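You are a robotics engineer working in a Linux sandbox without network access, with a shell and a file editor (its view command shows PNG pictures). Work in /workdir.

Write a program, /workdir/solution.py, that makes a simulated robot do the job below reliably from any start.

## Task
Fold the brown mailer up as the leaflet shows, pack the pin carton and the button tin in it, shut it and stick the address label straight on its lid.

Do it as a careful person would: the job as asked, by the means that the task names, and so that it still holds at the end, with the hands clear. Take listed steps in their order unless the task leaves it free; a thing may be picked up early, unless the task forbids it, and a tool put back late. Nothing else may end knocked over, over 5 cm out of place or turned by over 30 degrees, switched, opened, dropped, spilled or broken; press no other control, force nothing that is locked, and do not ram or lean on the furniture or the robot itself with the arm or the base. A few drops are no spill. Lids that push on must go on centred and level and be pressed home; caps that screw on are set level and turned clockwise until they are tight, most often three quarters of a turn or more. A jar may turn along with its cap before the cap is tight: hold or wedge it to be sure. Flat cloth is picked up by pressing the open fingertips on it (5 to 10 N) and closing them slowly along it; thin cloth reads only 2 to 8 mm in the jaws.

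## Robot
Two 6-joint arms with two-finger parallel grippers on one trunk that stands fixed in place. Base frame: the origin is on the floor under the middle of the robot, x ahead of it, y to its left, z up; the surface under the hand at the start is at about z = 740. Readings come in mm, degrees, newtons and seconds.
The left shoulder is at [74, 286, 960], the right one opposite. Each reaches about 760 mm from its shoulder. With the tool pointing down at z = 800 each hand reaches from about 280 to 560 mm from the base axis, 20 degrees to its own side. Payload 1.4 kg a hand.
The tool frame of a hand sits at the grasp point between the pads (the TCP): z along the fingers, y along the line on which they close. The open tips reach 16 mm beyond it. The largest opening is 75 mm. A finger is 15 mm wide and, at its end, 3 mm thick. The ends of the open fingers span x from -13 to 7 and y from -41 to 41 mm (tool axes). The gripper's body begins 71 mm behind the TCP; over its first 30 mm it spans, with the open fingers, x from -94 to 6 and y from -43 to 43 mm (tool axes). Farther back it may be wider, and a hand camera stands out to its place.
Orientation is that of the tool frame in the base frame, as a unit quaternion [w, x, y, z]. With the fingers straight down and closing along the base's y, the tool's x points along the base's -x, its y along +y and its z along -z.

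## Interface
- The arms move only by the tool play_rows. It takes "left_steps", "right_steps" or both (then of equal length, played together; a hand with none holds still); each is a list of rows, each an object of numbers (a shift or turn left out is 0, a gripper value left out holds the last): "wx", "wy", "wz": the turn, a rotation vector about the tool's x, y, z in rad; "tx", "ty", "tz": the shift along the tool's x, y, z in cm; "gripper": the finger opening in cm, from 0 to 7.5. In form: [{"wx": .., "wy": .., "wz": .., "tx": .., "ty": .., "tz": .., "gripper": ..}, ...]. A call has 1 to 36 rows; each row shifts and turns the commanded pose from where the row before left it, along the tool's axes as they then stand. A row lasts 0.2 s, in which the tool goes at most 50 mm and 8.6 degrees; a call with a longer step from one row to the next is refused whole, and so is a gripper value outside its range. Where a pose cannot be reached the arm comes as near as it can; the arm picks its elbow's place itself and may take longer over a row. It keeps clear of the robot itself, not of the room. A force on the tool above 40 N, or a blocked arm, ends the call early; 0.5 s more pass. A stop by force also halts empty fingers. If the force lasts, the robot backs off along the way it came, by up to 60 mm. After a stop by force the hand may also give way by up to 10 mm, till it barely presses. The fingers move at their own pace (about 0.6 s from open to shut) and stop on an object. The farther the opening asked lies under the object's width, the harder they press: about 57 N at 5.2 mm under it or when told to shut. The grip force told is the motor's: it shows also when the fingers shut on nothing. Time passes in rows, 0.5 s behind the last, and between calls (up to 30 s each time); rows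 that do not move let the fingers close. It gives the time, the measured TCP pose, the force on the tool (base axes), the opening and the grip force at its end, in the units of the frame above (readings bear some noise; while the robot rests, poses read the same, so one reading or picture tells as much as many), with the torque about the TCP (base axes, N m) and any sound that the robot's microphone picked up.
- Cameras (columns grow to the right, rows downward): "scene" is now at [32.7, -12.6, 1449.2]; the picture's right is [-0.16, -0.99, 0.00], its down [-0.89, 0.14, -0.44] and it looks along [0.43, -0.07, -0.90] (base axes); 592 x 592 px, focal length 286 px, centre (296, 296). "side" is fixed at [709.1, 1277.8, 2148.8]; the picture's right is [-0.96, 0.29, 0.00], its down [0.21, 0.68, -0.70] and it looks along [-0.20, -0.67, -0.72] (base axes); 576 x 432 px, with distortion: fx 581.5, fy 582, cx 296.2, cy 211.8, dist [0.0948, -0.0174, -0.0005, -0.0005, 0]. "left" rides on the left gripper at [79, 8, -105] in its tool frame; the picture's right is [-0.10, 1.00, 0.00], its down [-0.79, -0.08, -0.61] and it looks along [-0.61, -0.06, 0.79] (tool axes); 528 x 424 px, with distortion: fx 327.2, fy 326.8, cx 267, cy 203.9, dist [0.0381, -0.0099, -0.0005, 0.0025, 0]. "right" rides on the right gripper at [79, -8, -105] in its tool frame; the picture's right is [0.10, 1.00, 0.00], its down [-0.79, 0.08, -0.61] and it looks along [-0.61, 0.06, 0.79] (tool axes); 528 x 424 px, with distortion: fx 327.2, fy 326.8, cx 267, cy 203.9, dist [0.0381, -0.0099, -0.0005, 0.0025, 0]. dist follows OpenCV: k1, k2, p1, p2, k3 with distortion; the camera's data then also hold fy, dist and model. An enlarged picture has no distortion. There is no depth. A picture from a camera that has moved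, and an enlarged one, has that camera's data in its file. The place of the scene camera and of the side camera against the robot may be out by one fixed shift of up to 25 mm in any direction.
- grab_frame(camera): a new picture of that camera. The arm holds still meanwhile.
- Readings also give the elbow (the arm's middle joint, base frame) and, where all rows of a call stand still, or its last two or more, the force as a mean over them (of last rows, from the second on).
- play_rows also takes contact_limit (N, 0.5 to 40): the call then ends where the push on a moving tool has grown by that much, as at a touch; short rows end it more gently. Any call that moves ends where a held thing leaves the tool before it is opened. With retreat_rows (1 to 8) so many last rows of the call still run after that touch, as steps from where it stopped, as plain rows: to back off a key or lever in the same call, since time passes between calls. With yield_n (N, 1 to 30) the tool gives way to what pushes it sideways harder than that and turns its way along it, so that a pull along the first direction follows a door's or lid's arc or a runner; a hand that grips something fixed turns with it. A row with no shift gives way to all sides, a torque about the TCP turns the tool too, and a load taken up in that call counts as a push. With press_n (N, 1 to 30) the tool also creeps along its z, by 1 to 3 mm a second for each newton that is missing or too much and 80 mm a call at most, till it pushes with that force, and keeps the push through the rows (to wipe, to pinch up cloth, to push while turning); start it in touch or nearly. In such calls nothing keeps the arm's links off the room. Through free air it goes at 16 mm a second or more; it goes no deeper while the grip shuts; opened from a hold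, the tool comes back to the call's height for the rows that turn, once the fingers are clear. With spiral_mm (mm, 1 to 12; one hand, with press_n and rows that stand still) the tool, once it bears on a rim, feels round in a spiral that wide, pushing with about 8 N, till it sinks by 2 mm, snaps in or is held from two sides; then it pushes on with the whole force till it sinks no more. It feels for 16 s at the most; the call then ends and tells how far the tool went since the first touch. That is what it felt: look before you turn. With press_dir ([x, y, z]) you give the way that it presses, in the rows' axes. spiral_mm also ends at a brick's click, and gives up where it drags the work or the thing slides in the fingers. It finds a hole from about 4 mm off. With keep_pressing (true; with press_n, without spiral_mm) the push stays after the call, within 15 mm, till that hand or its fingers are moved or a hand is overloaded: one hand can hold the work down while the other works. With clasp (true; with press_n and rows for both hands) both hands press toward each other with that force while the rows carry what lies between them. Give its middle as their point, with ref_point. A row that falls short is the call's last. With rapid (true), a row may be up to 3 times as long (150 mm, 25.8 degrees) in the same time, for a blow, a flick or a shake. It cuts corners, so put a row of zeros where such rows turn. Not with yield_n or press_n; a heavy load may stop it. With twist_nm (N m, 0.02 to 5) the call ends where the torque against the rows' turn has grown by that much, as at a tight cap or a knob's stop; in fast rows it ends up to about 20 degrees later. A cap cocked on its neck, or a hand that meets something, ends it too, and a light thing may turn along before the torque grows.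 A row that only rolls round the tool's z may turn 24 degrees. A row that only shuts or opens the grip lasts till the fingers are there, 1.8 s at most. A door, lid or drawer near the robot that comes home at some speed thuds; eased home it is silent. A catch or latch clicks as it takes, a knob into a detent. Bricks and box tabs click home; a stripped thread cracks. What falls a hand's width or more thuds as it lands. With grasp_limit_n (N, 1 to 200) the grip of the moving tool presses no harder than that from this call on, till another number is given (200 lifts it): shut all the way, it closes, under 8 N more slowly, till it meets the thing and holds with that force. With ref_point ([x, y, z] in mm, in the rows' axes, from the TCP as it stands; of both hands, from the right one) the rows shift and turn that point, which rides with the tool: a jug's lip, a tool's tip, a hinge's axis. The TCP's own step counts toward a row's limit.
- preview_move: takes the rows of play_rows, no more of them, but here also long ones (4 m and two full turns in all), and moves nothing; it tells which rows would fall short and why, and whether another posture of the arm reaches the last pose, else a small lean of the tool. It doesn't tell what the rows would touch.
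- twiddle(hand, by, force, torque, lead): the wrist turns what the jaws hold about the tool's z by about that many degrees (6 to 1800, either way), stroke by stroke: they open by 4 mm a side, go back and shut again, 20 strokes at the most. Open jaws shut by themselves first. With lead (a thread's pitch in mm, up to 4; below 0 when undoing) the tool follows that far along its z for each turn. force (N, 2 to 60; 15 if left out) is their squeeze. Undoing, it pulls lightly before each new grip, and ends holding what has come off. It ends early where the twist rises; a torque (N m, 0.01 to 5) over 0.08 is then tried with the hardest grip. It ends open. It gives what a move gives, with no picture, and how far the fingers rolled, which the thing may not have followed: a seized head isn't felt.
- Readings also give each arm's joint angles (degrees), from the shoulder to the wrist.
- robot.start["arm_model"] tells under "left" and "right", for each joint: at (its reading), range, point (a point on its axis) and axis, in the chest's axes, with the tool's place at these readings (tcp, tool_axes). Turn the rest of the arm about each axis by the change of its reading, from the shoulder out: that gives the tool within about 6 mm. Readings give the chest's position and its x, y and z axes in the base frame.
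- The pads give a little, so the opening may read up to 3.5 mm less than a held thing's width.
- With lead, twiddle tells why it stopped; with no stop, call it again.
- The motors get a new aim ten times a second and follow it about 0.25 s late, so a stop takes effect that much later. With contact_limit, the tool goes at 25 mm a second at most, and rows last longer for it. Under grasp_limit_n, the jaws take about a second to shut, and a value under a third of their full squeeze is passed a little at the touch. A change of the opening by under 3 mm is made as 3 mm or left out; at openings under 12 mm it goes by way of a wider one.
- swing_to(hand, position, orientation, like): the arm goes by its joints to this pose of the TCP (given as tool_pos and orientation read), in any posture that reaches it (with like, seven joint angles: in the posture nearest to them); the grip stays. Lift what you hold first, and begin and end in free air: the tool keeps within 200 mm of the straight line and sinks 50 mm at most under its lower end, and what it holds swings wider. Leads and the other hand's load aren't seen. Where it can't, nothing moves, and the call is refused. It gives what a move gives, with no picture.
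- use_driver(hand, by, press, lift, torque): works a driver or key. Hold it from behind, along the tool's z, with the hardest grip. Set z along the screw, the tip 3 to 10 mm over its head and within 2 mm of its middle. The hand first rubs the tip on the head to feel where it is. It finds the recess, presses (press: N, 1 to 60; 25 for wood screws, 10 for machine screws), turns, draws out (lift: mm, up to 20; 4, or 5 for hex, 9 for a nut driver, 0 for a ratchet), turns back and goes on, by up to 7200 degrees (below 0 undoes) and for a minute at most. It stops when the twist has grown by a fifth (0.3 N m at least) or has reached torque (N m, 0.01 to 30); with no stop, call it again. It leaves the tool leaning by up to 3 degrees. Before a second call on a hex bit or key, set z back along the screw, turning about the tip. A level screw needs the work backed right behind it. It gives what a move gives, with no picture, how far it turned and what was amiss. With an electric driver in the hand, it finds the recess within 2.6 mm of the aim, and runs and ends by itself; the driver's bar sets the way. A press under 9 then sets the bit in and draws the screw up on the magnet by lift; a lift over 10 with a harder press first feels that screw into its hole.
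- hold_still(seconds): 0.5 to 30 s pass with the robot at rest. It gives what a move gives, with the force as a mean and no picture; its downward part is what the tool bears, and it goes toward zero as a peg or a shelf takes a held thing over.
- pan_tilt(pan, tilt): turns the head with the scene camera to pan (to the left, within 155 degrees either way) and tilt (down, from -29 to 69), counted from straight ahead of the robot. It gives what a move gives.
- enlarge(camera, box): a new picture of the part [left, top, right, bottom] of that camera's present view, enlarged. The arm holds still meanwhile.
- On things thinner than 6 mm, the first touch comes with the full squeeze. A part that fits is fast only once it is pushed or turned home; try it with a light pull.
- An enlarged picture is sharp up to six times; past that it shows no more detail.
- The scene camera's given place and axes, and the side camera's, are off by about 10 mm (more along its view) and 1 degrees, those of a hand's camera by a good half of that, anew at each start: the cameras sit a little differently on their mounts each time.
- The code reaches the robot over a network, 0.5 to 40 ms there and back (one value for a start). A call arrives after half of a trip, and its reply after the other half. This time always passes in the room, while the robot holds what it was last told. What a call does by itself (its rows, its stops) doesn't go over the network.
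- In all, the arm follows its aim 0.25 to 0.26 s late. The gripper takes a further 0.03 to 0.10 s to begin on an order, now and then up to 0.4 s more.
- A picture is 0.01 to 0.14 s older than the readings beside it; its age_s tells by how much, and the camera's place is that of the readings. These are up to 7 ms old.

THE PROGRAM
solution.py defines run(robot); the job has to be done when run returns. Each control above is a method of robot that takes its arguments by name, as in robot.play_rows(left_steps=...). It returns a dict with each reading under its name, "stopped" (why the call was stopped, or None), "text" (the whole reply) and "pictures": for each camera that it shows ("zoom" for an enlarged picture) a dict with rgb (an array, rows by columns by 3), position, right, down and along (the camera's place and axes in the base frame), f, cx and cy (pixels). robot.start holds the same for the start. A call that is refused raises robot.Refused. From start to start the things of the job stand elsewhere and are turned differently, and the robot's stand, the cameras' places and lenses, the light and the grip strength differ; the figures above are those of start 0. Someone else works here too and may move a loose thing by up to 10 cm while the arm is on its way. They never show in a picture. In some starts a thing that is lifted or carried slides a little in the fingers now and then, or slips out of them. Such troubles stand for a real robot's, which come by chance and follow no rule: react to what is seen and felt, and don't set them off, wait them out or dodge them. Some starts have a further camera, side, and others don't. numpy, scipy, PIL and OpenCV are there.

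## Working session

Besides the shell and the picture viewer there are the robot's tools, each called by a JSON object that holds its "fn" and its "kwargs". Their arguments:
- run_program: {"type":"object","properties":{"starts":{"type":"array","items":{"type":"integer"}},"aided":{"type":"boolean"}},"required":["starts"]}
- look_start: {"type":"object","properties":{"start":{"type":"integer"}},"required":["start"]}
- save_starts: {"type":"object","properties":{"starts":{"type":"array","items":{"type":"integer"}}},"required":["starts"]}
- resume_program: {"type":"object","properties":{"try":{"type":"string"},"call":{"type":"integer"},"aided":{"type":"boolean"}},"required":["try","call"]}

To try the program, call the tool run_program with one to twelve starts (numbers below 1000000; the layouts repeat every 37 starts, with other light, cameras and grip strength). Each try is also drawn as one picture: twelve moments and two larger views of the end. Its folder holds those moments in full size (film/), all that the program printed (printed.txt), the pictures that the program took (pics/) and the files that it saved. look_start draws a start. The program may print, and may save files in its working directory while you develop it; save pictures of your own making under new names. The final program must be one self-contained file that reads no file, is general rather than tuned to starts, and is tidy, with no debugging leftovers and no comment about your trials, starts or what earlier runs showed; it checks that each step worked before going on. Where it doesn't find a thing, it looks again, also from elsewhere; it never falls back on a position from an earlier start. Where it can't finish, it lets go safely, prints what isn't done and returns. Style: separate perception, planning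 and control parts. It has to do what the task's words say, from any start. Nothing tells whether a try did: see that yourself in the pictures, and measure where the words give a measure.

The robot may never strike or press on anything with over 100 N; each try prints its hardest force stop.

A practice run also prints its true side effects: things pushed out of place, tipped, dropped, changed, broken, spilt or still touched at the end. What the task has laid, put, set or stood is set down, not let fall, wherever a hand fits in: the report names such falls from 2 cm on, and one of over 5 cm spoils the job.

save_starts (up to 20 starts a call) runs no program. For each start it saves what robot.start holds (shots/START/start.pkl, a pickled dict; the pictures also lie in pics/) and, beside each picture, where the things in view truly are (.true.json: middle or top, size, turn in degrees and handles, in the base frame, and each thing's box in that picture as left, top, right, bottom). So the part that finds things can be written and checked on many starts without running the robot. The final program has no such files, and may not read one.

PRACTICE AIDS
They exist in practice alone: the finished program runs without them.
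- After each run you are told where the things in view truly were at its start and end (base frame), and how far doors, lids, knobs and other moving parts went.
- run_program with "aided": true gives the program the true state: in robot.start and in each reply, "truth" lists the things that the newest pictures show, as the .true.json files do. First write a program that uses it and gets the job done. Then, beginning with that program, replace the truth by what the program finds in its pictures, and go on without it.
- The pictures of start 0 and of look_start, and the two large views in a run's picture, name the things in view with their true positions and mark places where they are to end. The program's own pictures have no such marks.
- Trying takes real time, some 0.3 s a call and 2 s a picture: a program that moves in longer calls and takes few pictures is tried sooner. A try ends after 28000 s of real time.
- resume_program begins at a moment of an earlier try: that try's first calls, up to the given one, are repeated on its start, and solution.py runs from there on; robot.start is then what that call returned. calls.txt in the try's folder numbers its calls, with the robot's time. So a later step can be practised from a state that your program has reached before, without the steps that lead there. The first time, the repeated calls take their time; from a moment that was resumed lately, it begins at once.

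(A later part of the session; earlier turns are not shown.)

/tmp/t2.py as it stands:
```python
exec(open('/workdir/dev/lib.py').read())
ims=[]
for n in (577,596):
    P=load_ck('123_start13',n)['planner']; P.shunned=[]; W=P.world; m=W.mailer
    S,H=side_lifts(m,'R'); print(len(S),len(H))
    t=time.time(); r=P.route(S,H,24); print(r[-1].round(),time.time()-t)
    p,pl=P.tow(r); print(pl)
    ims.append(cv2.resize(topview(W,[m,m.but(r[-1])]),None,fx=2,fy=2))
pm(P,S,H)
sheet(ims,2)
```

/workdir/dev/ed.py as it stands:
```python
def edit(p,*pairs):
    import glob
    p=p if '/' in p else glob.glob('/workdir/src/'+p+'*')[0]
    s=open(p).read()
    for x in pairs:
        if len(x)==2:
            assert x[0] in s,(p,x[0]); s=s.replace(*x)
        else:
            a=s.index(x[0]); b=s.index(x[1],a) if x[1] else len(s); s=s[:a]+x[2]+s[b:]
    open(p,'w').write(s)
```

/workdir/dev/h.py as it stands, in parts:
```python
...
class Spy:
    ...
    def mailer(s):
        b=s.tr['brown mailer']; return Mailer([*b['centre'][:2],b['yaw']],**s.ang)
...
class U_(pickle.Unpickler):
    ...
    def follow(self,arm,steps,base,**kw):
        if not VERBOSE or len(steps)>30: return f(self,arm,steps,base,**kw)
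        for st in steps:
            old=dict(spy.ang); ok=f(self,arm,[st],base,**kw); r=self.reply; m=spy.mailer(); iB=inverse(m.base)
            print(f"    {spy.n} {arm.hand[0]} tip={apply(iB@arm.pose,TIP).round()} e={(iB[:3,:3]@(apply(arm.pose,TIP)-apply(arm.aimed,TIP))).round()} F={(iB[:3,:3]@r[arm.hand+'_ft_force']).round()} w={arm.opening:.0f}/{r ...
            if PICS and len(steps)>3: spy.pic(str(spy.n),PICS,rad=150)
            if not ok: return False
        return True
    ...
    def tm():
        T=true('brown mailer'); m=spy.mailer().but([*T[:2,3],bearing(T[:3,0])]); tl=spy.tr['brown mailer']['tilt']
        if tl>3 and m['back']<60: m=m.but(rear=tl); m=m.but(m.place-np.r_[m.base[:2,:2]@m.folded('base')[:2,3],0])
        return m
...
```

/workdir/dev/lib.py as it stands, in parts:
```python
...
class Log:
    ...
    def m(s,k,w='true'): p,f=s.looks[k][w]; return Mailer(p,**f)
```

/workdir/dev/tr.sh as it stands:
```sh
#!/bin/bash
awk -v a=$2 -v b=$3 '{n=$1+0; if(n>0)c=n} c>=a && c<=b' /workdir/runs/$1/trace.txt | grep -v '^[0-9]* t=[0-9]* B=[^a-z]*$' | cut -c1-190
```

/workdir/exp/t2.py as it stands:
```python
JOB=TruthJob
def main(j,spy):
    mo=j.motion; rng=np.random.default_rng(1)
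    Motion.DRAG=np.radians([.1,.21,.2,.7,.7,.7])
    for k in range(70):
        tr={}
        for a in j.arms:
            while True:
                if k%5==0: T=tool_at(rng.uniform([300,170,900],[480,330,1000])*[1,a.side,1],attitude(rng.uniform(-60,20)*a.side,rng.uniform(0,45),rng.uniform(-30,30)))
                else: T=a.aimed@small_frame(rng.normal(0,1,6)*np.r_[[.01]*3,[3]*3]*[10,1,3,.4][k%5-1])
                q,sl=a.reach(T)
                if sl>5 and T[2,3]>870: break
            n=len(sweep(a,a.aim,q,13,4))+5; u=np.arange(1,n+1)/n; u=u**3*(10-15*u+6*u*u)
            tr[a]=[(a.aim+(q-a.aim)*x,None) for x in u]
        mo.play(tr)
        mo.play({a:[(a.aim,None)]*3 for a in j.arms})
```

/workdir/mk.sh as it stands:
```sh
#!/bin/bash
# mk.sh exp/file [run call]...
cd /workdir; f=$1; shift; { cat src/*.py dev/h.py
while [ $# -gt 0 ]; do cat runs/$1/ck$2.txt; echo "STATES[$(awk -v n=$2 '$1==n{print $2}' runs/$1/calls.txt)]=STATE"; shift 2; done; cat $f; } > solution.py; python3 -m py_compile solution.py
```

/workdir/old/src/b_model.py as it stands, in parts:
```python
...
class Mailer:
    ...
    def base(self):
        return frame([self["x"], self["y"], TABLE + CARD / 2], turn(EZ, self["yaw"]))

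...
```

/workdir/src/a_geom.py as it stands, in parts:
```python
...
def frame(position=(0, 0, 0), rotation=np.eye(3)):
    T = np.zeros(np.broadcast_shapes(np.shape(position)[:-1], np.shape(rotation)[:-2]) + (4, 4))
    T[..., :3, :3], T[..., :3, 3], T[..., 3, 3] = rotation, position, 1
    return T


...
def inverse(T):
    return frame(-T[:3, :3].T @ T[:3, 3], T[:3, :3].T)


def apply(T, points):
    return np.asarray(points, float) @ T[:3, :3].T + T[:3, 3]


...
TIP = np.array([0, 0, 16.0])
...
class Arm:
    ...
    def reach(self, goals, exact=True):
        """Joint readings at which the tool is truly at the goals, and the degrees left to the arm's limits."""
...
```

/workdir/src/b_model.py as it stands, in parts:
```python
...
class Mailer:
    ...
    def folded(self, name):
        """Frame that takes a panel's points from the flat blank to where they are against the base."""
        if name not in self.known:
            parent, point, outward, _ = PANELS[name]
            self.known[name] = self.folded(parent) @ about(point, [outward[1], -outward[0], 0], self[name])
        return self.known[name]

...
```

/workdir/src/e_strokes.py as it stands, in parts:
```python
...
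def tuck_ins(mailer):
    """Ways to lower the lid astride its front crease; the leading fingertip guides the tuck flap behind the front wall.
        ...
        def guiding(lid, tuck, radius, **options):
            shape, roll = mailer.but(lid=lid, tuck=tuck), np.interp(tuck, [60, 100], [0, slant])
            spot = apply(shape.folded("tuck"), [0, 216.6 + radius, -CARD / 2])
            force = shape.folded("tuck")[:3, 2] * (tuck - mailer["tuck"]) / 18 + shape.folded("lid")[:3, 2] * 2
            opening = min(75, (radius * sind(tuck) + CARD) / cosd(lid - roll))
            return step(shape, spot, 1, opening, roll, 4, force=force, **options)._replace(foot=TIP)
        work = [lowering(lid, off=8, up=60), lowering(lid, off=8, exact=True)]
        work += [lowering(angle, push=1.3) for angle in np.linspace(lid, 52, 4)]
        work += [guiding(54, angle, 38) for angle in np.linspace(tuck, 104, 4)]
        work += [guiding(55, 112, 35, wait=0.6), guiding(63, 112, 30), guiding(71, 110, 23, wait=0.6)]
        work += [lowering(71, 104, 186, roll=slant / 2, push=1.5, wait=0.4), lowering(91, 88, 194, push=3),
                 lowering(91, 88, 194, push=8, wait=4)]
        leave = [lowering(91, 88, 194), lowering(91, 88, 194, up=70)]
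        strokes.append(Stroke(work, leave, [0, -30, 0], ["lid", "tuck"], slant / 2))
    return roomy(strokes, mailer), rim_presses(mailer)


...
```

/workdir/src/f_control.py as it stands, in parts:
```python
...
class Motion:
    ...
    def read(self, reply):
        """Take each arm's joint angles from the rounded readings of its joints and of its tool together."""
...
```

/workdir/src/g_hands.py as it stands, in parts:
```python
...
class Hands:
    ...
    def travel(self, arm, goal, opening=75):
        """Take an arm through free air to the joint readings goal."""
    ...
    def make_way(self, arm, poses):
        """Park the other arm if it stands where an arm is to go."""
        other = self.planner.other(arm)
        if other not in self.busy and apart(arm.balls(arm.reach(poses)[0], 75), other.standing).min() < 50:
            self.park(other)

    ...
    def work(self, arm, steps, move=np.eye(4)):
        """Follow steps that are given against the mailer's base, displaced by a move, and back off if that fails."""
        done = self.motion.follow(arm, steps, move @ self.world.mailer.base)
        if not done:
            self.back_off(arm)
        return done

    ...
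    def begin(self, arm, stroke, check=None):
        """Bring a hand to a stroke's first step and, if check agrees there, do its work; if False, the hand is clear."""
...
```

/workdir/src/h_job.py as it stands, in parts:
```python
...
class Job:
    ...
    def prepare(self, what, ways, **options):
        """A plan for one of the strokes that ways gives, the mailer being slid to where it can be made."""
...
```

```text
truly, at the end (base frame, mm): brown mailer middle [430.0, -34.0, 741.0], turned -91.0 degrees; pin carton middle [429.0, -1.0, 751.0], turned -2.0 degrees; brown mailer inside top [434.0, -34.0, 743.0], turned -91.0 degrees; button tin middle [424.0, -65.0, 751.0], turned 178.0 degrees; address label middle [431.0, -55.0, 799.0], turned -93.0 degrees; brown mailer right wall top middle [428.0, -124.0, 800.0], turned to 81.5 degrees (shut 90.0, open 0.0); brown mailer right front ear middle [397.0, -123.0, 769.0], turned to 89.5 degrees (shut 90.0, open 0.0); label feeder middle [596.0, -397.0, 777.0], turned -115.0 degrees; brown mailer right outer wall middle [427.0, -127.0, 771.0], turned to 89.6 degrees (shut 90.0, open 0.0); brown mailer right inner wall middle [428.0, -120.0, 772.0], turned to 97.7 degrees (shut 90.0, open 0.0); brown mailer right lid wing middle [429.0, -111.0, 776.0], turned to 102.0 degrees (shut 90.0, open 0.0); brown mailer right back ear middle [457.0, -124.0, 769.0], turned to 89.5 degrees (shut 90.0, open 0.0)
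truly, parts that move: brown mailer right front ear turns from 90 (shut) to 0 (open) degrees: -0 at the start, -1 to 144 on the way, 89.5 at the end; brown mailer front wall turns from 90 (shut) to 0 (open) degrees: 0 at the start, 0 to 135 on the way, 89.4 at the end; brown mailer right outer wall turns from 90 (shut) to 0 (open) degrees: -0 at the start, -2.5 to 90.4 on the way, 89.6 at the end; brown mailer right wall top turns from 90 (shut) to 0 (open) degrees: 0 at the start, -0.3 to 99 on the way, 81.5 at the end; brown mailer right inner wall turns from 90 (shut) to 0 (open) degrees: 0 at the start, 0 to 105.6 on the way, 97.7 at the end; brown mailer left front ear turns from 90 (shut) to 0 (open) degrees: -0 at the start, -1 to 146.7 on the way, 89.5 at the end; brown mailer right back ear turns from 90 (shut) to 0 (open) degrees: 0 at the start, -29.7 to 138.6 on the way, 89.5 at the end; brown mailer back wall turns from 90 (shut) to 0 (open) degrees: -0 at the start, -0 to 148.8 on the way, 91 at the end
END front=89 back=91 lid=92 tuck=88 oR=90 tR=82 iR=98 beR=90 feR=90 wR=102 oL=90 tL=89 iL=90 beL=90 feL=90 wL=102  label [21.  1. 58.] -2 carton [-33.  -2.  10.] 89 on tin [31. -5. 10.] -91
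real 2274 cpu 123

start 31: the program ran to its end; ended at 1341 s after 483 calls; force stops 0; side effects: none; picture: runs/129_start31/film.png
truly, at the start (base frame, mm): brown mailer middle [471.0, -44.0, 741.0], turned -19.0 degrees; pin carton middle [448.0, 346.0, 748.0], turned -122.0 degrees; brown mailer inside top [472.0, -40.0, 743.0], turned -19.0 degrees; button tin middle [352.0, 228.0, 748.0], turned -165.0 degrees; address label middle [350.0, -209.0, 815.0], turned -125.0 degrees; brown mailer left front ear middle [337.0, -84.0, 741.0], turned to -0.0 degrees (shut 90.0, open 0.0); label feeder middle [383.0, -232.0, 777.0], turned -125.0 degrees; brown mailer left outer wall middle [355.0, -4.0, 741.0], turned to -0.0 degrees (shut 90.0, open 0.0); brown mailer left wall top middle [324.0, 6.0, 741.0], turned to 0.0 degrees (shut 90.0, open 0.0); brown mailer front wall middle [444.0, -122.0, 741.0], turned to 0.0 degrees (shut 90.0, open 0.0); brown mailer left inner wall middle [294.0, 16.0, 741.0], turned to 0.0 degrees (shut 90.0, open 0.0); brown mailer left back ear middle [389.0, 70.0, 741.0], turned to 0.0 degrees (shut 90.0, open 0.0); brown mailer left lid wing middle [426.0, 146.0, 741.0], turned to 0.0 degrees (shut 90.0, open 0.0); brown mailer back wall middle [497.0, 35.0, 741.0], turned to -0.0 degrees (shut 90.0, open 0.0); brown mailer right front ear middle [552.0, -157.0, 741.0], turned to -0.0 degrees (shut 90.0, open 0.0); brown mailer lid middle [523.0, 112.0, 741.0], turned to -0.0 degrees (shut 90.0, open 0.0)
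truly, at the end (base frame, mm): brown mailer middle [476.0, -36.0, 742.0], turned -72.0 degrees; pin carton middle [448.0, 346.0, 748.0], turned -122.0 degrees; brown mailer inside top [480.0, -35.0, 743.0], turned -72.0 degrees; button tin middle [352.0, 228.0, 748.0], turned -165.0 degrees; address label middle [350.0, -209.0, 815.0], turned -125.0 degrees; label feeder middle [383.0, -232.0, 777.0], turned -125.0 degrees; brown mailer right front ear middle [453.0, -163.0, 769.0], turned to -13.7 degrees (shut 90.0, open 0.0); brown mailer left inner wall middle [417.0, 141.0, 742.0], turned to -0.1 degrees (shut 90.0, open 0.0)
truly, parts that move: brown mailer left front ear turns from 90 (shut) to 0 (open) degrees: -0 at the start, -29.3 to 0.4 on the way, -13.7 at the end; brown mailer left outer wall turns from 90 (shut) to 0 (open) degrees: -0 at the start, -0.5 to 0.6 on the way, 0 at the end; brown mailer left wall top turns from 90 (shut) to 0 (open) degrees: 0 at the start, 0 to 0.8 on the way, 0.2 at the end; brown mailer front wall turns from 90 (shut) to 0 (open) degrees: 0 at the start, 0 to 148.8 on the way, 85.7 at the end; brown mailer left inner wall turns from 90 (shut) to 0 (open) degrees: 0 at the start, -0.2 to 0 on the way, -0.1 at the end; brown mailer left back ear turns from 90 (shut) to 0 (open) degrees: 0 at the start, -1.4 to 6.4 on the way, -1.3 at the end; brown mailer left lid wing turns from 90 (shut) to 0 (open) degrees: 0 at the start, -0.5 to 63.9 on the way, 63.9 at the end; brown mailer back wall turns from 90 (shut) to 0 (open) degrees: -0 at the start, -0 to 95.5 on the way, 43 at the end
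TROUBLE 364 folding the back wall did not work
TROUBLE 481 folding the back wall did not work
Stopped: folding the back wall did not work. Not done: raising the front and back walls, turning the ears in, closing the sides, packing the button tin, packing the pin carton, folding the right wing, folding the tuck flap, folding the left wing, shutting the lid, sticking the label on, seeing that the lid stays shut.
END front=86 back=43 feR=-14 feL=-14 wL=64  label [ 126. -173.   74.] -53 carton [-372.   91.    7.] -50 on tin [-289.  -36.    7.] -93
real 1337 cpu 99

start 33: the program ran to its end; ended at 2559 s after 1027 calls; force stops 0; side effects: none; picture: runs/129_start33/film.png
truly, at the start (base frame, mm): brown mailer middle [472.0, 164.0, 741.0], turned 75.0 degrees; pin carton middle [409.0, 556.0, 748.0], turned -40.0 degrees; brown mailer inside top [468.0, 165.0, 743.0], turned 75.0 degrees; button tin middle [296.0, 508.0, 748.0], turned -59.0 degrees; address label middle [493.0, -204.0, 815.0], turned -125.0 degrees; brown mailer left lid wing middle [286.0, 106.0, 741.0], turned to 0.0 degrees (shut 90.0, open 0.0); brown mailer right lid wing middle [338.0, 306.0, 741.0], turned to 0.0 degrees (shut 90.0, open 0.0); brown mailer tuck flap middle [237.0, 225.0, 741.0], turned to -0.0 degrees (shut 90.0, open 0.0); brown mailer lid middle [312.0, 206.0, 741.0], turned to -0.0 degrees (shut 90.0, open 0.0); brown mailer left back ear middle [364.0, 75.0, 741.0], turned to 0.0 degrees (shut 90.0, open 0.0); brown mailer right back ear middle [421.0, 295.0, 741.0], turned to 0.0 degrees (shut 90.0, open 0.0); brown mailer back wall middle [391.0, 185.0, 741.0], turned to -0.0 degrees (shut 90.0, open 0.0); brown mailer left inner wall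 middle [424.0, -16.0, 741.0], turned to 0.0 degrees (shut 90.0, open 0.0); brown mailer left wall top middle [432.0, 14.0, 741.0], turned to 0.0 degrees (shut 90.0, open 0.0); brown mailer left outer wall middle [441.0, 46.0, 741.0], turned to -0.0 degrees (shut 90.0, open 0.0); brown mailer right outer wall middle [503.0, 283.0, 741.0], turned to -0.0 degrees (shut 90.0, open 0.0)
truly, at the end (base frame, mm): brown mailer middle [421.0, -9.0, 741.0], turned -90.0 degrees; pin carton middle [419.0, 21.0, 751.0], turned 1.0 degrees; brown mailer inside top [425.0, -9.0, 743.0], turned -90.0 degrees; button tin middle [419.0, -46.0, 751.0], turned 180.0 degrees; address label middle [493.0, -204.0, 815.0], turned -125.0 degrees; label feeder middle [526.0, -227.0, 777.0], turned -125.0 degrees; brown mailer right wall top middle [421.0, -100.0, 800.0], turned to 83.4 degrees (shut 90.0, open 0.0); brown mailer right lid wing middle [419.0, -87.0, 813.0], turned to 101.7 degrees (shut 90.0, open 0.0); brown mailer right front ear middle [391.0, -100.0, 769.0], turned to 89.5 degrees (shut 90.0, open 0.0); brown mailer left wall top middle [421.0, 81.0, 800.0], turned to 84.9 degrees (shut 90.0, open 0.0); brown mailer right outer wall middle [421.0, -103.0, 771.0], turned to 89.6 degrees (shut 90.0, open 0.0); brown mailer left lid wing middle [419.0, 68.0, 813.0], turned to 102.2 degrees (shut 90.0, open 0.0); brown mailer left front ear middle [391.0, 81.0, 769.0], turned to 89.5 degrees (shut 90.0, open 0.0)
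truly, parts that move: brown mailer left lid wing turns from 90 (shut) to 0 (open) degrees: 0 at the start, -0.7 to 172 on the way, 102.2 at the end; brown mailer right lid wing turns from 90 (shut) to 0 (open) degrees: 0 at the start, -0.6 to 172 on the way, 101.7 at the end; brown mailer tuck flap turns from 90 (shut) to 0 (open) degrees: -0 at the start, -26.1 to 110.8 on the way, 52 at the end; brown mailer lid turns from 90 (shut) to 0 (open) degrees: -0 at the start, -1.2 to 86.8 on the way, 53.6 at the end; brown mailer left back ear turns from 90 (shut) to 0 (open) degrees: 0 at the start, -27.8 to 150.8 on the way, 89.5 at the end; brown mailer right back ear turns from 90 (shut) to 0 (open) degrees: 0 at the start, -27.8 to 151.1 on the way, 89.5 at the end; brown mailer back wall turns from 90 (shut) to 0 (open) degrees: -0 at the start, -0 to 147.8 on the way, 90.9 at the end; brown mailer left inner wall turns from 90 (shut) to 0 (open) degrees: 0 at the start, 0 to 109.4 on the way, 94.4 at the end
TROUBLE 906 shutting the lid did not work
TROUBLE 1025 shutting the lid did not work
Stopped: shutting the lid did not work. Not done: shutting the lid, sticking the label on, seeing that the lid stays shut.
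END front=91 back=91 lid=54 tuck=52 oR=90 tR=83 iR=96 beR=90 feR=90 wR=102 oL=90 tL=85 iL=94 beL=90 feL=90 wL=102  label [195.  72.  74.] -35 carton [-30.  -2.  10.] 91 on tin [37. -2. 10.] -90
real 3305 cpu 183

start 34: the program ran to its end; ended at 2667 s after 1017 calls; force stops 0; side effects: none; picture: runs/129_start34/film.png
truly, at the start (base frame, mm): brown mailer middle [308.0, -73.0, 741.0], turned -82.0 degrees; pin carton middle [420.0, 236.0, 748.0], turned 50.0 degrees; brown mailer inside top [312.0, -73.0, 743.0], turned -82.0 degrees; button tin middle [359.0, 361.0, 748.0], turned 101.0 degrees; address label middle [313.0, -379.0, 815.0], turned -120.0 degrees; brown mailer right outer wall middle [325.0, -195.0, 741.0], turned to -0.0 degrees (shut 90.0, open 0.0); brown mailer front wall middle [226.0, -84.0, 741.0], turned to 0.0 degrees (shut 90.0, open 0.0); brown mailer back wall middle [391.0, -62.0, 741.0], turned to -0.0 degrees (shut 90.0, open 0.0); brown mailer right front ear middle [242.0, -197.0, 741.0], turned to -0.0 degrees (shut 90.0, open 0.0); brown mailer right wall top middle [329.0, -227.0, 741.0], turned to 0.0 degrees (shut 90.0, open 0.0); brown mailer right back ear middle [404.0, -175.0, 741.0], turned to 0.0 degrees (shut 90.0, open 0.0); brown mailer right inner wall middle [333.0, -258.0, 741.0], turned to 0.0 degrees (shut 90.0, open 0.0); brown mailer left outer wall middle [292.0, 48.0, 741.0], turned to -0.0 degrees (shut 90.0, open 0.0); brown mailer lid middle [471.0, -52.0, 741.0], turned to -0.0 degrees (shut 90.0, open 0.0); brown mailer right lid wing middle [486.0, -154.0, 741.0], turned to 0.0 degrees (shut 90.0, open 0.0); brown mailer left front ear middle [212.0, 28.0, 741.0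], turned to -0.0 degrees (shut 90.0, open 0.0)
truly, at the end (base frame, mm): brown mailer middle [445.0, -2.0, 741.0], turned -90.0 degrees; pin carton middle [444.0, 29.0, 751.0], turned 0.0 degrees; brown mailer inside top [449.0, -2.0, 743.0], turned -90.0 degrees; button tin middle [437.0, -36.0, 751.0], turned 179.0 degrees; address label middle [313.0, -379.0, 815.0], turned -120.0 degrees; label feeder middle [348.0, -399.0, 777.0], turned -120.0 degrees; brown mailer right wall top middle [444.0, -92.0, 800.0], turned to 83.4 degrees (shut 90.0, open 0.0); brown mailer right lid wing middle [442.0, -80.0, 814.0], turned to 101.8 degrees (shut 90.0, open 0.0)
truly, parts that move: brown mailer right outer wall turns from 90 (shut) to 0 (open) degrees: -0 at the start, -0.2 to 90.4 on the way, 89.6 at the end; brown mailer front wall turns from 90 (shut) to 0 (open) degrees: 0 at the start, 0 to 134.7 on the way, 90.6 at the end; brown mailer back wall turns from 90 (shut) to 0 (open) degrees: -0 at the start, -0 to 153.5 on the way, 90.8 at the end; brown mailer right front ear turns from 90 (shut) to 0 (open) degrees: -0 at the start, -0.6 to 146.7 on the way, 89.5 at the end; brown mailer right wall top turns from 90 (shut) to 0 (open) degrees: 0 at the start, -0.4 to 99 on the way, 83.4 at the end; brown mailer right back ear turns from 90 (shut) to 0 (open) degrees: 0 at the start, -48 to 142.3 on the way, 89.5 at the end; brown mailer right inner wall turns from 90 (shut) to 0 (open) degrees: 0 at the start, 0 to 109.8 on the way, 95.8 at the end; brown mailer left outer wall turns from 90 (shut) to 0 (open) degrees: -0 at the start, -0 to 90.4 on the way, 89.6 at the end
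TROUBLE 895 shutting the lid did not work
TROUBLE 1015 shutting the lid did not work
Stopped: shutting the lid did not work. Not done: shutting the lid, sticking the label on, seeing that the lid stays shut.
END front=91 back=91 lid=54 tuck=53 oR=90 tR=83 iR=96 beR=90 feR=90 wR=102 oL=90 tL=83 iL=96 beL=90 feL=90 wL=102  label [ 377. -132.   74.] -30 carton [-31.  -1.  10.] 90 on tin [34. -8. 10.] -91
real 3395 cpu 262
```

```bash
cd /workdir; cat > dev/ti.sh <<'E'
#!/bin/bash
# trace of the first tuck-in
awk '/^#.*wL=(9|10|11)[0-9]/{f=1} f' /workdir/runs/$1/trace.txt | grep -v '^[0-9]* t=[0-9]* B=[^a-z]*$' | sed 's/ t=[0-9]*//' | awk -v n=${2:-1} '{print} /^#.*lid=/{c++; if(c>=n && NR>1) exit}' | cut -c1-170
E
chmod +x dev/ti.sh; dev/ti.sh 129_start33; dev/ti.sh 129_start30 | tail -n 19
```

```text
#787 [406.  -6. -90.] wL=103   
  do r z=[-0.6  0.  -0.8] at=[ -5.  26. 221.] n=18 hold [-96. -16.  76.]
788 l tip=[-112 -28 125] e=[-0 0 -0] F=[-0 -1 1] w=0 B=[406 -6 -90],0  
791 l tip=[-89 -12 67] e=[-0 1 -0] F=[-2 -4 2] w=0 B=[406 -6 -90],0  
792 l tip=[-89 -13 66] e=[-0 -0 -1] F=[1 4 -0] w=0 B=[406 -6 -90],0  
793 l tip=[-89 -13 68] e=[0 -0 0] F=[1 5 -1] w=0 B=[406 -6 -90],0  
794 l tip=[-91 -14 62] e=[14 11 13] F=[-0 0 15] w=0 B=[406 -6 -90],0  
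795 r tip=[-13 25 212] e=[1 -1 3] F=[3 -5 -1] w=75 B=[406 -6 -90],0  
796 r tip=[-15 26 148] e=[-0 0 -1] F=[1 -1 2] w=75 B=[406 -6 -90],0  
799 r tip=[-14 23 147] e=[0 -2 -2] F=[-2 7 -0] w=75 B=[406 -6 -90],0  
800 r tip=[-8 -31 88] e=[3 -11 -4] F=[6 -7 3] w=44 B=[405 -7 -90],0 tuck=98 lid=63 
801 r tip=[-9 -37 77] e=[1 -11 -1] F=[2 -5 7] w=42 B=[407 -6 -90],0 tuck=88 lid=74 
802 r tip=[-15 -56 83] e=[-4 5 6] F=[1 -0 1] w=75 B=[407 -6 -90],0 tuck=65 lid=68 
803 r tip=[-14 -65 63] e=[-17 19 15] F=[1 -0 14] w=75 B=[407 -6 -90],0 tuck=45 lid=86 
804 r tip=[-14 -68 132] e=[-0 -1 -0] F=[1 1 -4] w=75 B=[407 -6 -90],0 tuck=52 lid=52 back=91 
805 r tip=[434 -158 254] e=[-1 -2 2] F=[-1 -0 -3] w=75 B=[407 -6 -90],0  
806 l tip=[-112 -30 126] e=[-0 -1 1] F=[2 1 -2] w=0 B=[407 -6 -90],0 iL=97 
807 l tip=[-170 -102 272] e=[-1 -1 -0] F=[0 1 -2] w=75 B=[407 -6 -90],0  
808 r tip=[174 -101 271] e=[2 -1 -1] F=[-0 4 3] w=75 B=[407 -6 -90],0  
#812  lid=52 tuck=52   
687 l tip=[-90 -11 67] e=[0 1 -0] F=[-3 -3 0] w=0 B=[426 -25 -91],0  
688 l tip=[-90 -13 61] e=[16 10 12] F=[-1 0 20] w=0 B=[426 -25 -91],0 tL=89 iL=91 
689 r tip=[-15 28 207] e=[0 0 -1] F=[3 -6 -2] w=74 B=[426 -25 -91],0  
690 r tip=[-15 28 150] e=[0 0 1] F=[1 -0 2] w=74 B=[426 -25 -91],0  
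692 r tip=[-15 29 149] e=[1 1 0] F=[0 -1 1] w=74 B=[426 -25 -91],0  
693 r tip=[-14 28 147] e=[1 -1 -2] F=[-1 4 1] w=74 B=[426 -25 -91],0  
694 r tip=[-12 -27 90] e=[-0 -8 -3] F=[1 -3 5] w=44 B=[426 -25 -91],0 tuck=100 lid=61 
   ! 695 ['stopped in row 8 (right hand): the held thing left the tool; the commanded pose is now the measured one']
695 l tip=[-89 -13 62] e=[18 11 14] F=[-2 -2 6] w=0 r tip=[-14 -28 80] e=[-2 -5 2] F=[2 -1 2] w=41 B=[426 -25 -91],0 tuck=104 lid=71 front=91 stopped in row 8 (right hand
696 l tip=[-90 -14 61] e=[16 10 12] F=[-3 -1 18] w=0 r tip=[-14 -28 80] e=[0 0 1] F=[1 -1 3] w=40 B=[426 -25 -91],0 tuck=106 
697 r tip=[-14 -27 79] e=[-1 -4 0] F=[4 -8 5] w=40 B=[426 -25 -91],0  
698 r tip=[-15 -50 81] e=[-3 9 3] F=[1 -0 -1] w=75 B=[426 -25 -91],0 tuck=102 
699 r tip=[-13 -60 58] e=[-13 19 8] F=[-0 3 8] w=75 B=[426 -25 -91],0 front=89 tuck=88 lid=92 
700 r tip=[-16 -63 130] e=[-0 2 -2] F=[-1 3 -2] w=75 B=[426 -25 -91],0 back=91 
701 r tip=[416 -171 253] e=[-2 -0 0] F=[-0 2 -1] w=75 B=[426 -25 -91],0  
702 l tip=[-114 -28 122] e=[-1 -1 -3] F=[1 0 -3] w=0 B=[426 -25 -91],0  
703 l tip=[-171 -102 271] e=[-1 -1 -2] F=[1 4 3] w=74 B=[426 -25 -91],0  
704 r tip=[171 -95 273] e=[-1 1 1] F=[1 1 1] w=75 B=[426 -25 -91],0  
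#708  lid=92 tuck=88 tL=89 iL=90  ERR tL=-7 iL=8 
```

```bash
cd /workdir && for s in 2 13 16 17 24 25 26 27 30 33 34; do echo -n "$s: "; grep -E '^#.*wL=(9|10|11)[0-9]' runs/129_start$s/trace.txt | head -1 | cut -c1-14 | tr '\n' ' ';  dev/ti.sh 129_start$s | grep -E " do |w=44" | sed 's/B=[^,]*,0//; s/at=.*//' | tail -2 | tr '\n' ' '; echo; done; sed -n '/^def tuck_ins/,/^def lid_presses/p' old/src_c14/e_strokes.py; grep -n "w=44" runs/129_start33/trace.txt | grep tuck | sed 's/B=[^,]*,0//' | cut -c1-120 | head -5
```

```text
2: #788 t=1965 [4   do l z=[ 0.6  0.  -0.8]  
13: #913 t=2382  w   do l z=[ 0.6  0.  -0.8]  925 l tip=[11 -28 90] e=[1 -9 -1] F=[-4 -6 5] w=44  tuck=96 lid=62  
16: #995 t=2480  w   do l z=[ 0.8  0.  -0.6]  1005 l tip=[12 -28 88] e=[1 -9 -3] F=[-3 -6 6] w=44  tuck=99 lid=63 front=91  
17: #864 t=2072 [4 875 l tip=[-91 -15 60] e=[11 4 11] F=[-1 -0 4] w=0 r tip=[-10 -29 89] e=[-0 -11 -3] F=[2 -3 4] w=44  tuck=98 lid=63 front=91 stopped in row 34 (right hand 877 r tip=[-9 -28 89] e=[0 -10 -3] F=[4 -8 5] w=44    
24: #853 t=2070 [4   do r z=[-0.6  0.  -0.8]  866 r tip=[-10 -29 90] e=[1 -10 -2] F=[5 -9 5] w=44  tL=84 tuck=97 lid=63 iL=95  
25: #866 t=2092  t   do r z=[-0.6  0.  -0.8]  
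26: #885 t=2222  w 895 r tip=[-8 -29 89] e=[1 -9 -3] F=[5 -8 4] w=44  tL=84 tuck=97 lid=63  896 r tip=[-8 -33 78] e=[1 -9 0] F=[7 -7 15] w=44  tuck=90 lid=73  
27: #851 t=2092 [4   do l z=[ 0.6  0.  -0.8]  
30: #682 t=1598 [4   do r z=[-0.6  0.  -0.8]  694 r tip=[-12 -27 90] e=[-0 -8 -3] F=[1 -3 5] w=44  tuck=100 lid=61  
33: #787 t=1904 [4   do r z=[-0.6  0.  -0.8]  800 r tip=[-8 -31 88] e=[3 -11 -4] F=[6 -7 3] w=44  tuck=98 lid=63  
34: #775 t=1963 [4 790 l tip=[9 -28 89] e=[-0 -10 -3] F=[-6 -9 6] w=44    791 l tip=[10 -33 78] e=[-0 -10 -0] F=[-7 -8 15] w=44  tuck=91 lid=71  
def tuck_ins(mailer):
    """Ways to lower the lid astride its front crease; the leading fingertip guides the tuck flap behind the front wall.

    The trailing fingertip first loads the lid's spring, so that the lid does not give way when the flap is bent.
    """
    lid, tuck, strokes = mailer["lid"], mailer["tuck"], []
    for heading, pitch in product((0, 180), (10, 25, 40, 50)):
        def step(shape, spot, finger, opening, roll=0, pace=5, **options):
            tip = lowest_corner(pitch, -finger * cosd(heading) * opening / 2)
            R = turn(EX, roll) @ attitude(heading, pitch)
            return Step(tool_at(spot + 10 * cosd(heading) * EX, R, tip), opening, pace, foot=tip, shape=shape, **options)

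        def lowering(lid, off=0, up=0, **options):
            shape = mailer.but(lid=lid)
            spot = apply(shape.folded("lid"), [0, 199, -CARD / 2]) + off * EY + up * EZ
            return step(shape, spot, -1, 75, pace=8, **options)

        def guiding(lid, tuck, radius, **options):
            shape, roll = mailer.but(lid=lid, tuck=tuck), np.interp(lid, [40, 60], [0, 8])
            spot = apply(shape.folded("tuck"), [0, 216.6 + radius, -CARD / 2])
            force = shape.folded("tuck")[:3, 2] * (tuck - mailer["tuck"]) / 20
            return step(shape, spot, 1, min(75, (radius * sind(tuck) + CARD) / cosd(lid - roll)), roll, 4, force=force, **options)
        work = [lowering(lid, 6, 60), lowering(lid, 6, exact=True)] + [lowering(angle) for angle in np.linspace(lid, 52, 4)]
        work += [guiding(54, angle, 41) for angle in np.linspace(tuck, 104, 4)]
        work += [guiding(55, 112, 37, wait=0.6), guiding(63, 112, 30), guiding(73, 110, 21, wait=0.6)]
        on = step(mailer.but(lid=91, tuck=88), np.array([0, -24, 58]), -1, 50, 15, 6)
        work += [on, on._replace(force=-10 * EZ, wait=4)]
        leave = [on, on._replace(opening=75, wait=0.4), on._replace(opening=75, pose=frame(70 * EZ) @ on.pose)]
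        strokes.append(Stroke(work, leave, [0, -30, 0], ["lid", "tuck"]))
    return roomy(strokes, mailer), rim_presses(mailer)


def lid_presses(mailer):
584:800 t=1934 r tip=[-8 -31 88] e=[3 -11 -4] F=[6 -7 3] w=44  tuck=98 lid=63 
662:894 t=2191 r tip=[-5 -33 84] e=[5 -14 -9] F=[5 -8 2] w=44  tuck=85 lid=73 
702:944 t=2322 l tip=[8 -30 86] e=[-3 -12 -7] F=[-3 -8 2] w=44  tuck=87 lid=72 
722:968 t=2386 r tip=[-4 -33 85] e=[3 -14 -7] F=[4 -7 2] w=44  tuck=91 lid=70 
742:992 t=2450 l tip=[7 -30 86] e=[-2 -12 -6] F=[-4 -8 2] w=44  tuck=90 lid=71 
```

```bash
cd /workdir && for d in runs/122_* runs/121_*; do awk '/^  do/{f=($0 ~ /n=19 hold/ && w>=2)} /^#.*w[LR]=(8|9|10|11)[0-9]/{w++} f&&/lid=/' $d/trace.txt | sed 's/B=[^,]*,0//; s/ t=[0-9]*//; s/F=\[[^]]*\]//g; s/[lr] tip=\[-\?[89][0-9] [^]]*\] e=\[[^]]*\]  w=0//' | cut -c1-100 | head -9 | sed "s/^/${d:9} /"; done
```

```text
(no output)
```

```bash
cd /workdir && for d in runs/122_* runs/121_*; do grep -E "lid=([4-9][0-9])" $d/trace.txt | grep -v "^#" | sed 's/B=[^,]*,[0-9]*//; s/ t=[0-9]*//; s/F=\[[^]]*\]//g; s/[lr] tip=\[-\?[89][0-9] [^]]*\] e=\[[^]]*\]  w=0//' | cut -c1-90 | head -4 | sed "s/^/${d:14} /"; done
```

```text
11 764 l tip=[18 -7 92] e=[2 -7 -0]  w=56  tuck=116 lid=50 
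11 765 l tip=[20 -9 84] e=[3 -2 4]  w=56  lid=59 back=88 
11 766 l tip=[18 -28 65] e=[26 48 34]  w=50   tR=88 tuck=104 lid=81 iR=92 front=86 back=91 st
11 770 l tip=[14 -38 121] e=[-3 -1 -4]  w=75   lid=78 front=89 
12 853 r tip=[-15 -7 93] e=[-1 -4 2]  w=56  tuck=116 lid=46 
12 854 r tip=[-16 -10 84] e=[-1 0 5]  w=54  lid=59 
12 855  r tip=[-20 -29 71] e=[-35 37 37]  w=49  tuck=103 lid=75 back=91 stopped in row 11 (ri
12 860 r tip=[440 32 253] e=[-1 3 0]  w=75  lid=73 
28 724 l tip=[16 -17 70] e=[25 58 37]  w=57  lid=47 back=91 
28 726 l tip=[20 -18 74] e=[6 29 19]  w=75  tuck=87 lid=48 
28 748 r tip=[-15 -7 92] e=[-0 -5 1]  w=56  tuck=116 lid=47 
28 749 r tip=[-18 -11 84] e=[-2 -2 5]  w=56  lid=55 
29 754 l tip=[17 -33 108] e=[3 7 2]  w=71  lid=44 
29 756 l tip=[21 -4 89] e=[5 12 12]  w=59  lid=42 back=87 
29 757 l tip=[19 -20 70] e=[29 57 39]  w=59  lid=50 back=91 
29 776 l tip=[18 -9 93] e=[2 -0 3]  w=58  tuck=116 lid=47 
3 677 l tip=[17 -8 92] e=[2 -5 -0]  w=56   tuck=116 tR=89 lid=48 iR=92 back=91 
3 678 l tip=[20 -11 84] e=[3 -0 5]  w=56  lid=56 back=88 
3 679 l tip=[22 -27 69] e=[32 52 38]  w=51   tuck=108 lid=74 back=91 stopped in row 14 (left
3 681 l tip=[19 -33 63] e=[29 45 32]  w=50  tuck=106 lid=76 
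5 726 l tip=[18 -36 110] e=[3 -0 2]  w=62  tuck=73 lid=47 
5 728 l tip=[19 -11 82] e=[2 -5 2]  w=56  lid=56 
5 729 l tip=[19 -27 66] e=[29 49 34]  w=49   tuck=109 lid=75 back=91 stopped in row 15 (left
```

```bash
cd /workdir && python3 - <<'E'
exec(open('/workdir/dev/ed.py').read())
edit('e',("def guiding(lid, tuck, radius, **options):","def guiding(lid, tuck, radius, push=0, **options):"),
("""(tuck - mailer["tuck"]) / 18 + shape.folded("lid")[:3, 2] * 2""","""(tuck - mailer["tuck"]) / 20 + shape.folded("lid")[:3, 2] * push"""),
("""[guiding(54, angle, 38) for angle""","""[guiding(52, angle, 40) for angle"""),
("""[guiding(55, 112, 35, wait=0.6), guiding(63, 112, 30), guiding(71, 110, 23, wait=0.6)]""","""[guiding(53, 112, 36, wait=0.6), guiding(62, 113, 31, 1), guiding(71, 110, 23, 2, wait=0.6)]"""))
E
cat > exp/t1.py <<'E'
QUIET=True
def tuckin(j,spy,shift=(0,0,0),groups=((1,2),(2,6),(6,8),(8,9),(9,11),(11,12),(12,13),(13,14),(14,16))):
    plan=j.prepare('x',lambda:tuck_ins(j.mailer)); arm,stroke,helper,hold=plan
    j.hands.make_way(helper,j.mailer.base@hold.poses); j.hands.begin(helper,hold)
    j.hands.travel(arm,arm.reach(j.mailer.base@stroke.poses[0])[0],stroke.openings[0]); j.hands.busy.add(arm)
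    print('tuck',spy.ang['tuck'],j.mailer['tuck'],arm.hand,stroke.poses[0][:3,2])
    for a,b in groups:
        st=stroke.work[b-1]; ok=j.motion.follow(arm,stroke.work[a:b],j.mailer.base@frame(shift)); iB=inverse(tm().base); T=iB@arm.pose; g=spy.ang; m=spy.mailer()
        print(b-1,f"plan {st.shape['lid']:.0f}/{st.shape['tuck']:.0f} true {g['lid']}/{g['tuck']} off {(apply(T,TIP)-apply(st.pose,TIP)).round()} aim {(apply(iB@arm.aimed,TIP)-apply(st.pose,TIP)).round()} edge {apply(m.folded('tuck'),[0,268.7,0])[1:].round()} w={arm.opening:.0f}",'' if ok else 'STOP')
    return plan
E
cat exp/t1.py > exp/t2.py; cat >> exp/t2.py <<'E'
def main(j,spy): tuckin(j,spy)
E
./mk.sh exp/t2.py 129_start33 787; for s in 2 13 16 17 24 25 26 27 30 33 34; do grep -E '^#.*tuck=' runs/129_start$s/trace.txt | grep -v lid=5 | sed 's/ERR.*//' | grep -o "tuck=[-0-9]*" | tr '\n' ' '; echo -n "| "; done; dev/tr.sh 129_start31 195 300 | sed 's/ t=[0-9]*//' | grep -E "back=|w[LR]=|do " | cut -c1-150 | head -24
```

```text
tuck=19 tuck=27 tuck=62 | tuck=63 | tuck=27 tuck=68 | tuck=-17 tuck=-17 tuck=-17 tuck=-17 tuck=-17 tuck=-17 tuck=-17 tuck=-17 tuck=3 tuck=66 | tuck=-18 tuck=-18 tuck=-18 tuck=-18 tuck=-18 tuck=-18 tuck=-18 tuck=5 tuck=68 | tuck=-13 tuck=-12 tuck=-12 tuck=-12 tuck=-12 tuck=-12 tuck=-12 tuck=23 tuck=67 tuck=67 tuck=54 | tuck=21 tuck=41 tuck=68 | tuck=-17 tuck=-17 tuck=-17 tuck=-17 tuck=-17 tuck=-17 tuck=-17 tuck=-16 tuck=65 | tuck=-21 tuck=-21 tuck=-20 tuck=-20 tuck=-20 tuck=66 tuck=88 | tuck=-11 tuck=-11 tuck=-11 tuck=-11 tuck=-11 tuck=20 tuck=65 | tuck=-17 tuck=-17 tuck=-17 tuck=-17 tuck=-17 tuck=-17 tuck=-16 tuck=22 tuck=66 tuck=53 tuck=53 tuck=53 |   do l z=[ 0.4 -0.  -0.9] at=[-61. -78.  92.] n=9 
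209 l tip=[-52 -39 10] e=[9 -9 22] F=[6 3 11] w=2 B=[473 -31 -51],0 feL=-28 front=149 back=30 feR=-28 lid=-1 
#218 [465. -34. -51.] front=88 back=31 feR=-14 feL=-14   
  do l z=[ 0.8 -0.5 -0.3] at=[-163.  204.   69.] n=14 hold [132. -25.  18.]
228 l tip=[-81 51 81] e=[-1 4 -1] F=[0 5 -3] w=0 r tip=[134 -27 -2] e=[-3 10 13] F=[0 -0 22] w=0 B=[463 -34 -51],0 lid=3 back=96 
232 r tip=[73 -175 313] e=[-1 0 -1] F=[0 -1 -2] w=75 B=[463 -35 -50],0 back=50 
#237  back=50   
  do l z=[ 0.6  0.1 -0.8] at=[  3. -60. 109.] n=11 
245 l tip=[51 -58 37] e=[0 -0 -4] F=[1 1 -3] w=3 B=[470 -40 -69],0 back=48 
  do l z=[ 0.9 -0.2 -0.3] at=[-163.  156.   90.] n=18 hold [184.  -1.  18.]
263 l tip=[-69 7 4] e=[-2 -1 2] F=[-3 -4 3] w=0 r tip=[175 -4 1] e=[-12 12 18] F=[1 -0 21] w=0 B=[480 -40 -72],0 beL=-1 back=37 
265 l tip=[-148 82 105] e=[-0 -1 1] F=[1 -6 2] w=0 B=[480 -40 -72],0 wL=62 
#272 [480. -40. -72.] back=38 wL=62   
  do l z=[ 0.9  0.2 -0.3] at=[-168.  136.   89.] n=19 hold [184.  -1.  18.]
280 l tip=[-57 8 5] e=[-1 -1 1] F=[4 5 8] w=0 B=[480 -40 -72],0 back=46 
#289  back=46 wL=62   
  do l z=[ 0.9 -0.2 -0.3] at=[-164.  155.   95.] n=18 hold [184.  -1.  18.]
299 l tip=[-51 6 6] e=[0 3 5] F=[-6 -4 4] w=0 B=[480 -40 -72],0 back=48 
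```

```bash
cd /workdir && ls && ls runs | tail -20 && wc -l src/*.py && cat mk.sh && cat exp/t1.py exp/t2.py | head -120
```

```text
__pycache__
dev
exp
mk.sh
off.txt
old
pics
runs
shots
solution.py
src
start0
124_start22
124_start23
124_start4
124_start8
125_start2
126_start2
127_start2
128_start2
129_start13
129_start16
129_start17
129_start2
129_start24
129_start25
129_start26
129_start27
129_start30
129_start31
129_start33
129_start34
   339 src/a_geom.py
   166 src/b_model.py
   364 src/c_see.py
   172 src/c_track.py
   428 src/d_plan.py
   602 src/e_strokes.py
   182 src/f_control.py
   311 src/g_hands.py
   348 src/h_job.py
  2912 total
#!/bin/bash
# mk.sh exp/file [run call]...
cd /workdir; f=$1; shift; { cat src/*.py dev/h.py
while [ $# -gt 0 ]; do cat runs/$1/ck$2.txt; echo "STATES[$(awk -v n=$2 '$1==n{print $2}' runs/$1/calls.txt)]=STATE"; shift 2; done; cat $f; } > solution.py; python3 -m py_compile solution.py
QUIET=True
def tuckin(j,spy,shift=(0,0,0),groups=((1,2),(2,6),(6,8),(8,9),(9,11),(11,12),(12,13),(13,14),(14,16))):
    plan=j.prepare('x',lambda:tuck_ins(j.mailer)); arm,stroke,helper,hold=plan
    j.hands.make_way(helper,j.mailer.base@hold.poses); j.hands.begin(helper,hold)
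    j.hands.travel(arm,arm.reach(j.mailer.base@stroke.poses[0])[0],stroke.openings[0]); j.hands.busy.add(arm)
    print('tuck',spy.ang['tuck'],j.mailer['tuck'],arm.hand,stroke.poses[0][:3,2])
    for a,b in groups:
        st=stroke.work[b-1]; ok=j.motion.follow(arm,stroke.work[a:b],j.mailer.base@frame(shift)); iB=inverse(tm().base); T=iB@arm.pose; g=spy.ang; m=spy.mailer()
        print(b-1,f"plan {st.shape['lid']:.0f}/{st.shape['tuck']:.0f} true {g['lid']}/{g['tuck']} off {(apply(T,TIP)-apply(st.pose,TIP)).round()} aim {(apply(iB@arm.aimed,TIP)-apply(st.pose,TIP)).round()} edge {apply(m.folded('tuck'),[0,268.7,0])[1:].round()} w={arm.opening:.0f}",'' if ok else 'STOP')
    return plan
QUIET=True
def tuckin(j,spy,shift=(0,0,0),groups=((1,2),(2,6),(6,8),(8,9),(9,11),(11,12),(12,13),(13,14),(14,16))):
    plan=j.prepare('x',lambda:tuck_ins(j.mailer)); arm,stroke,helper,hold=plan
    j.hands.make_way(helper,j.mailer.base@hold.poses); j.hands.begin(helper,hold)
    j.hands.travel(arm,arm.reach(j.mailer.base@stroke.poses[0])[0],stroke.openings[0]); j.hands.busy.add(arm)
    print('tuck',spy.ang['tuck'],j.mailer['tuck'],arm.hand,stroke.poses[0][:3,2])
    for a,b in groups:
        st=stroke.work[b-1]; ok=j.motion.follow(arm,stroke.work[a:b],j.mailer.base@frame(shift)); iB=inverse(tm().base); T=iB@arm.pose; g=spy.ang; m=spy.mailer()
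        print(b-1,f"plan {st.shape['lid']:.0f}/{st.shape['tuck']:.0f} true {g['lid']}/{g['tuck']} off {(apply(T,TIP)-apply(st.pose,TIP)).round()} aim {(apply(iB@arm.aimed,TIP)-apply(st.pose,TIP)).round()} edge {apply(m.folded('tuck'),[0,268.7,0])[1:].round()} w={arm.opening:.0f}",'' if ok else 'STOP')
    return plan
def main(j,spy): tuckin(j,spy)
```

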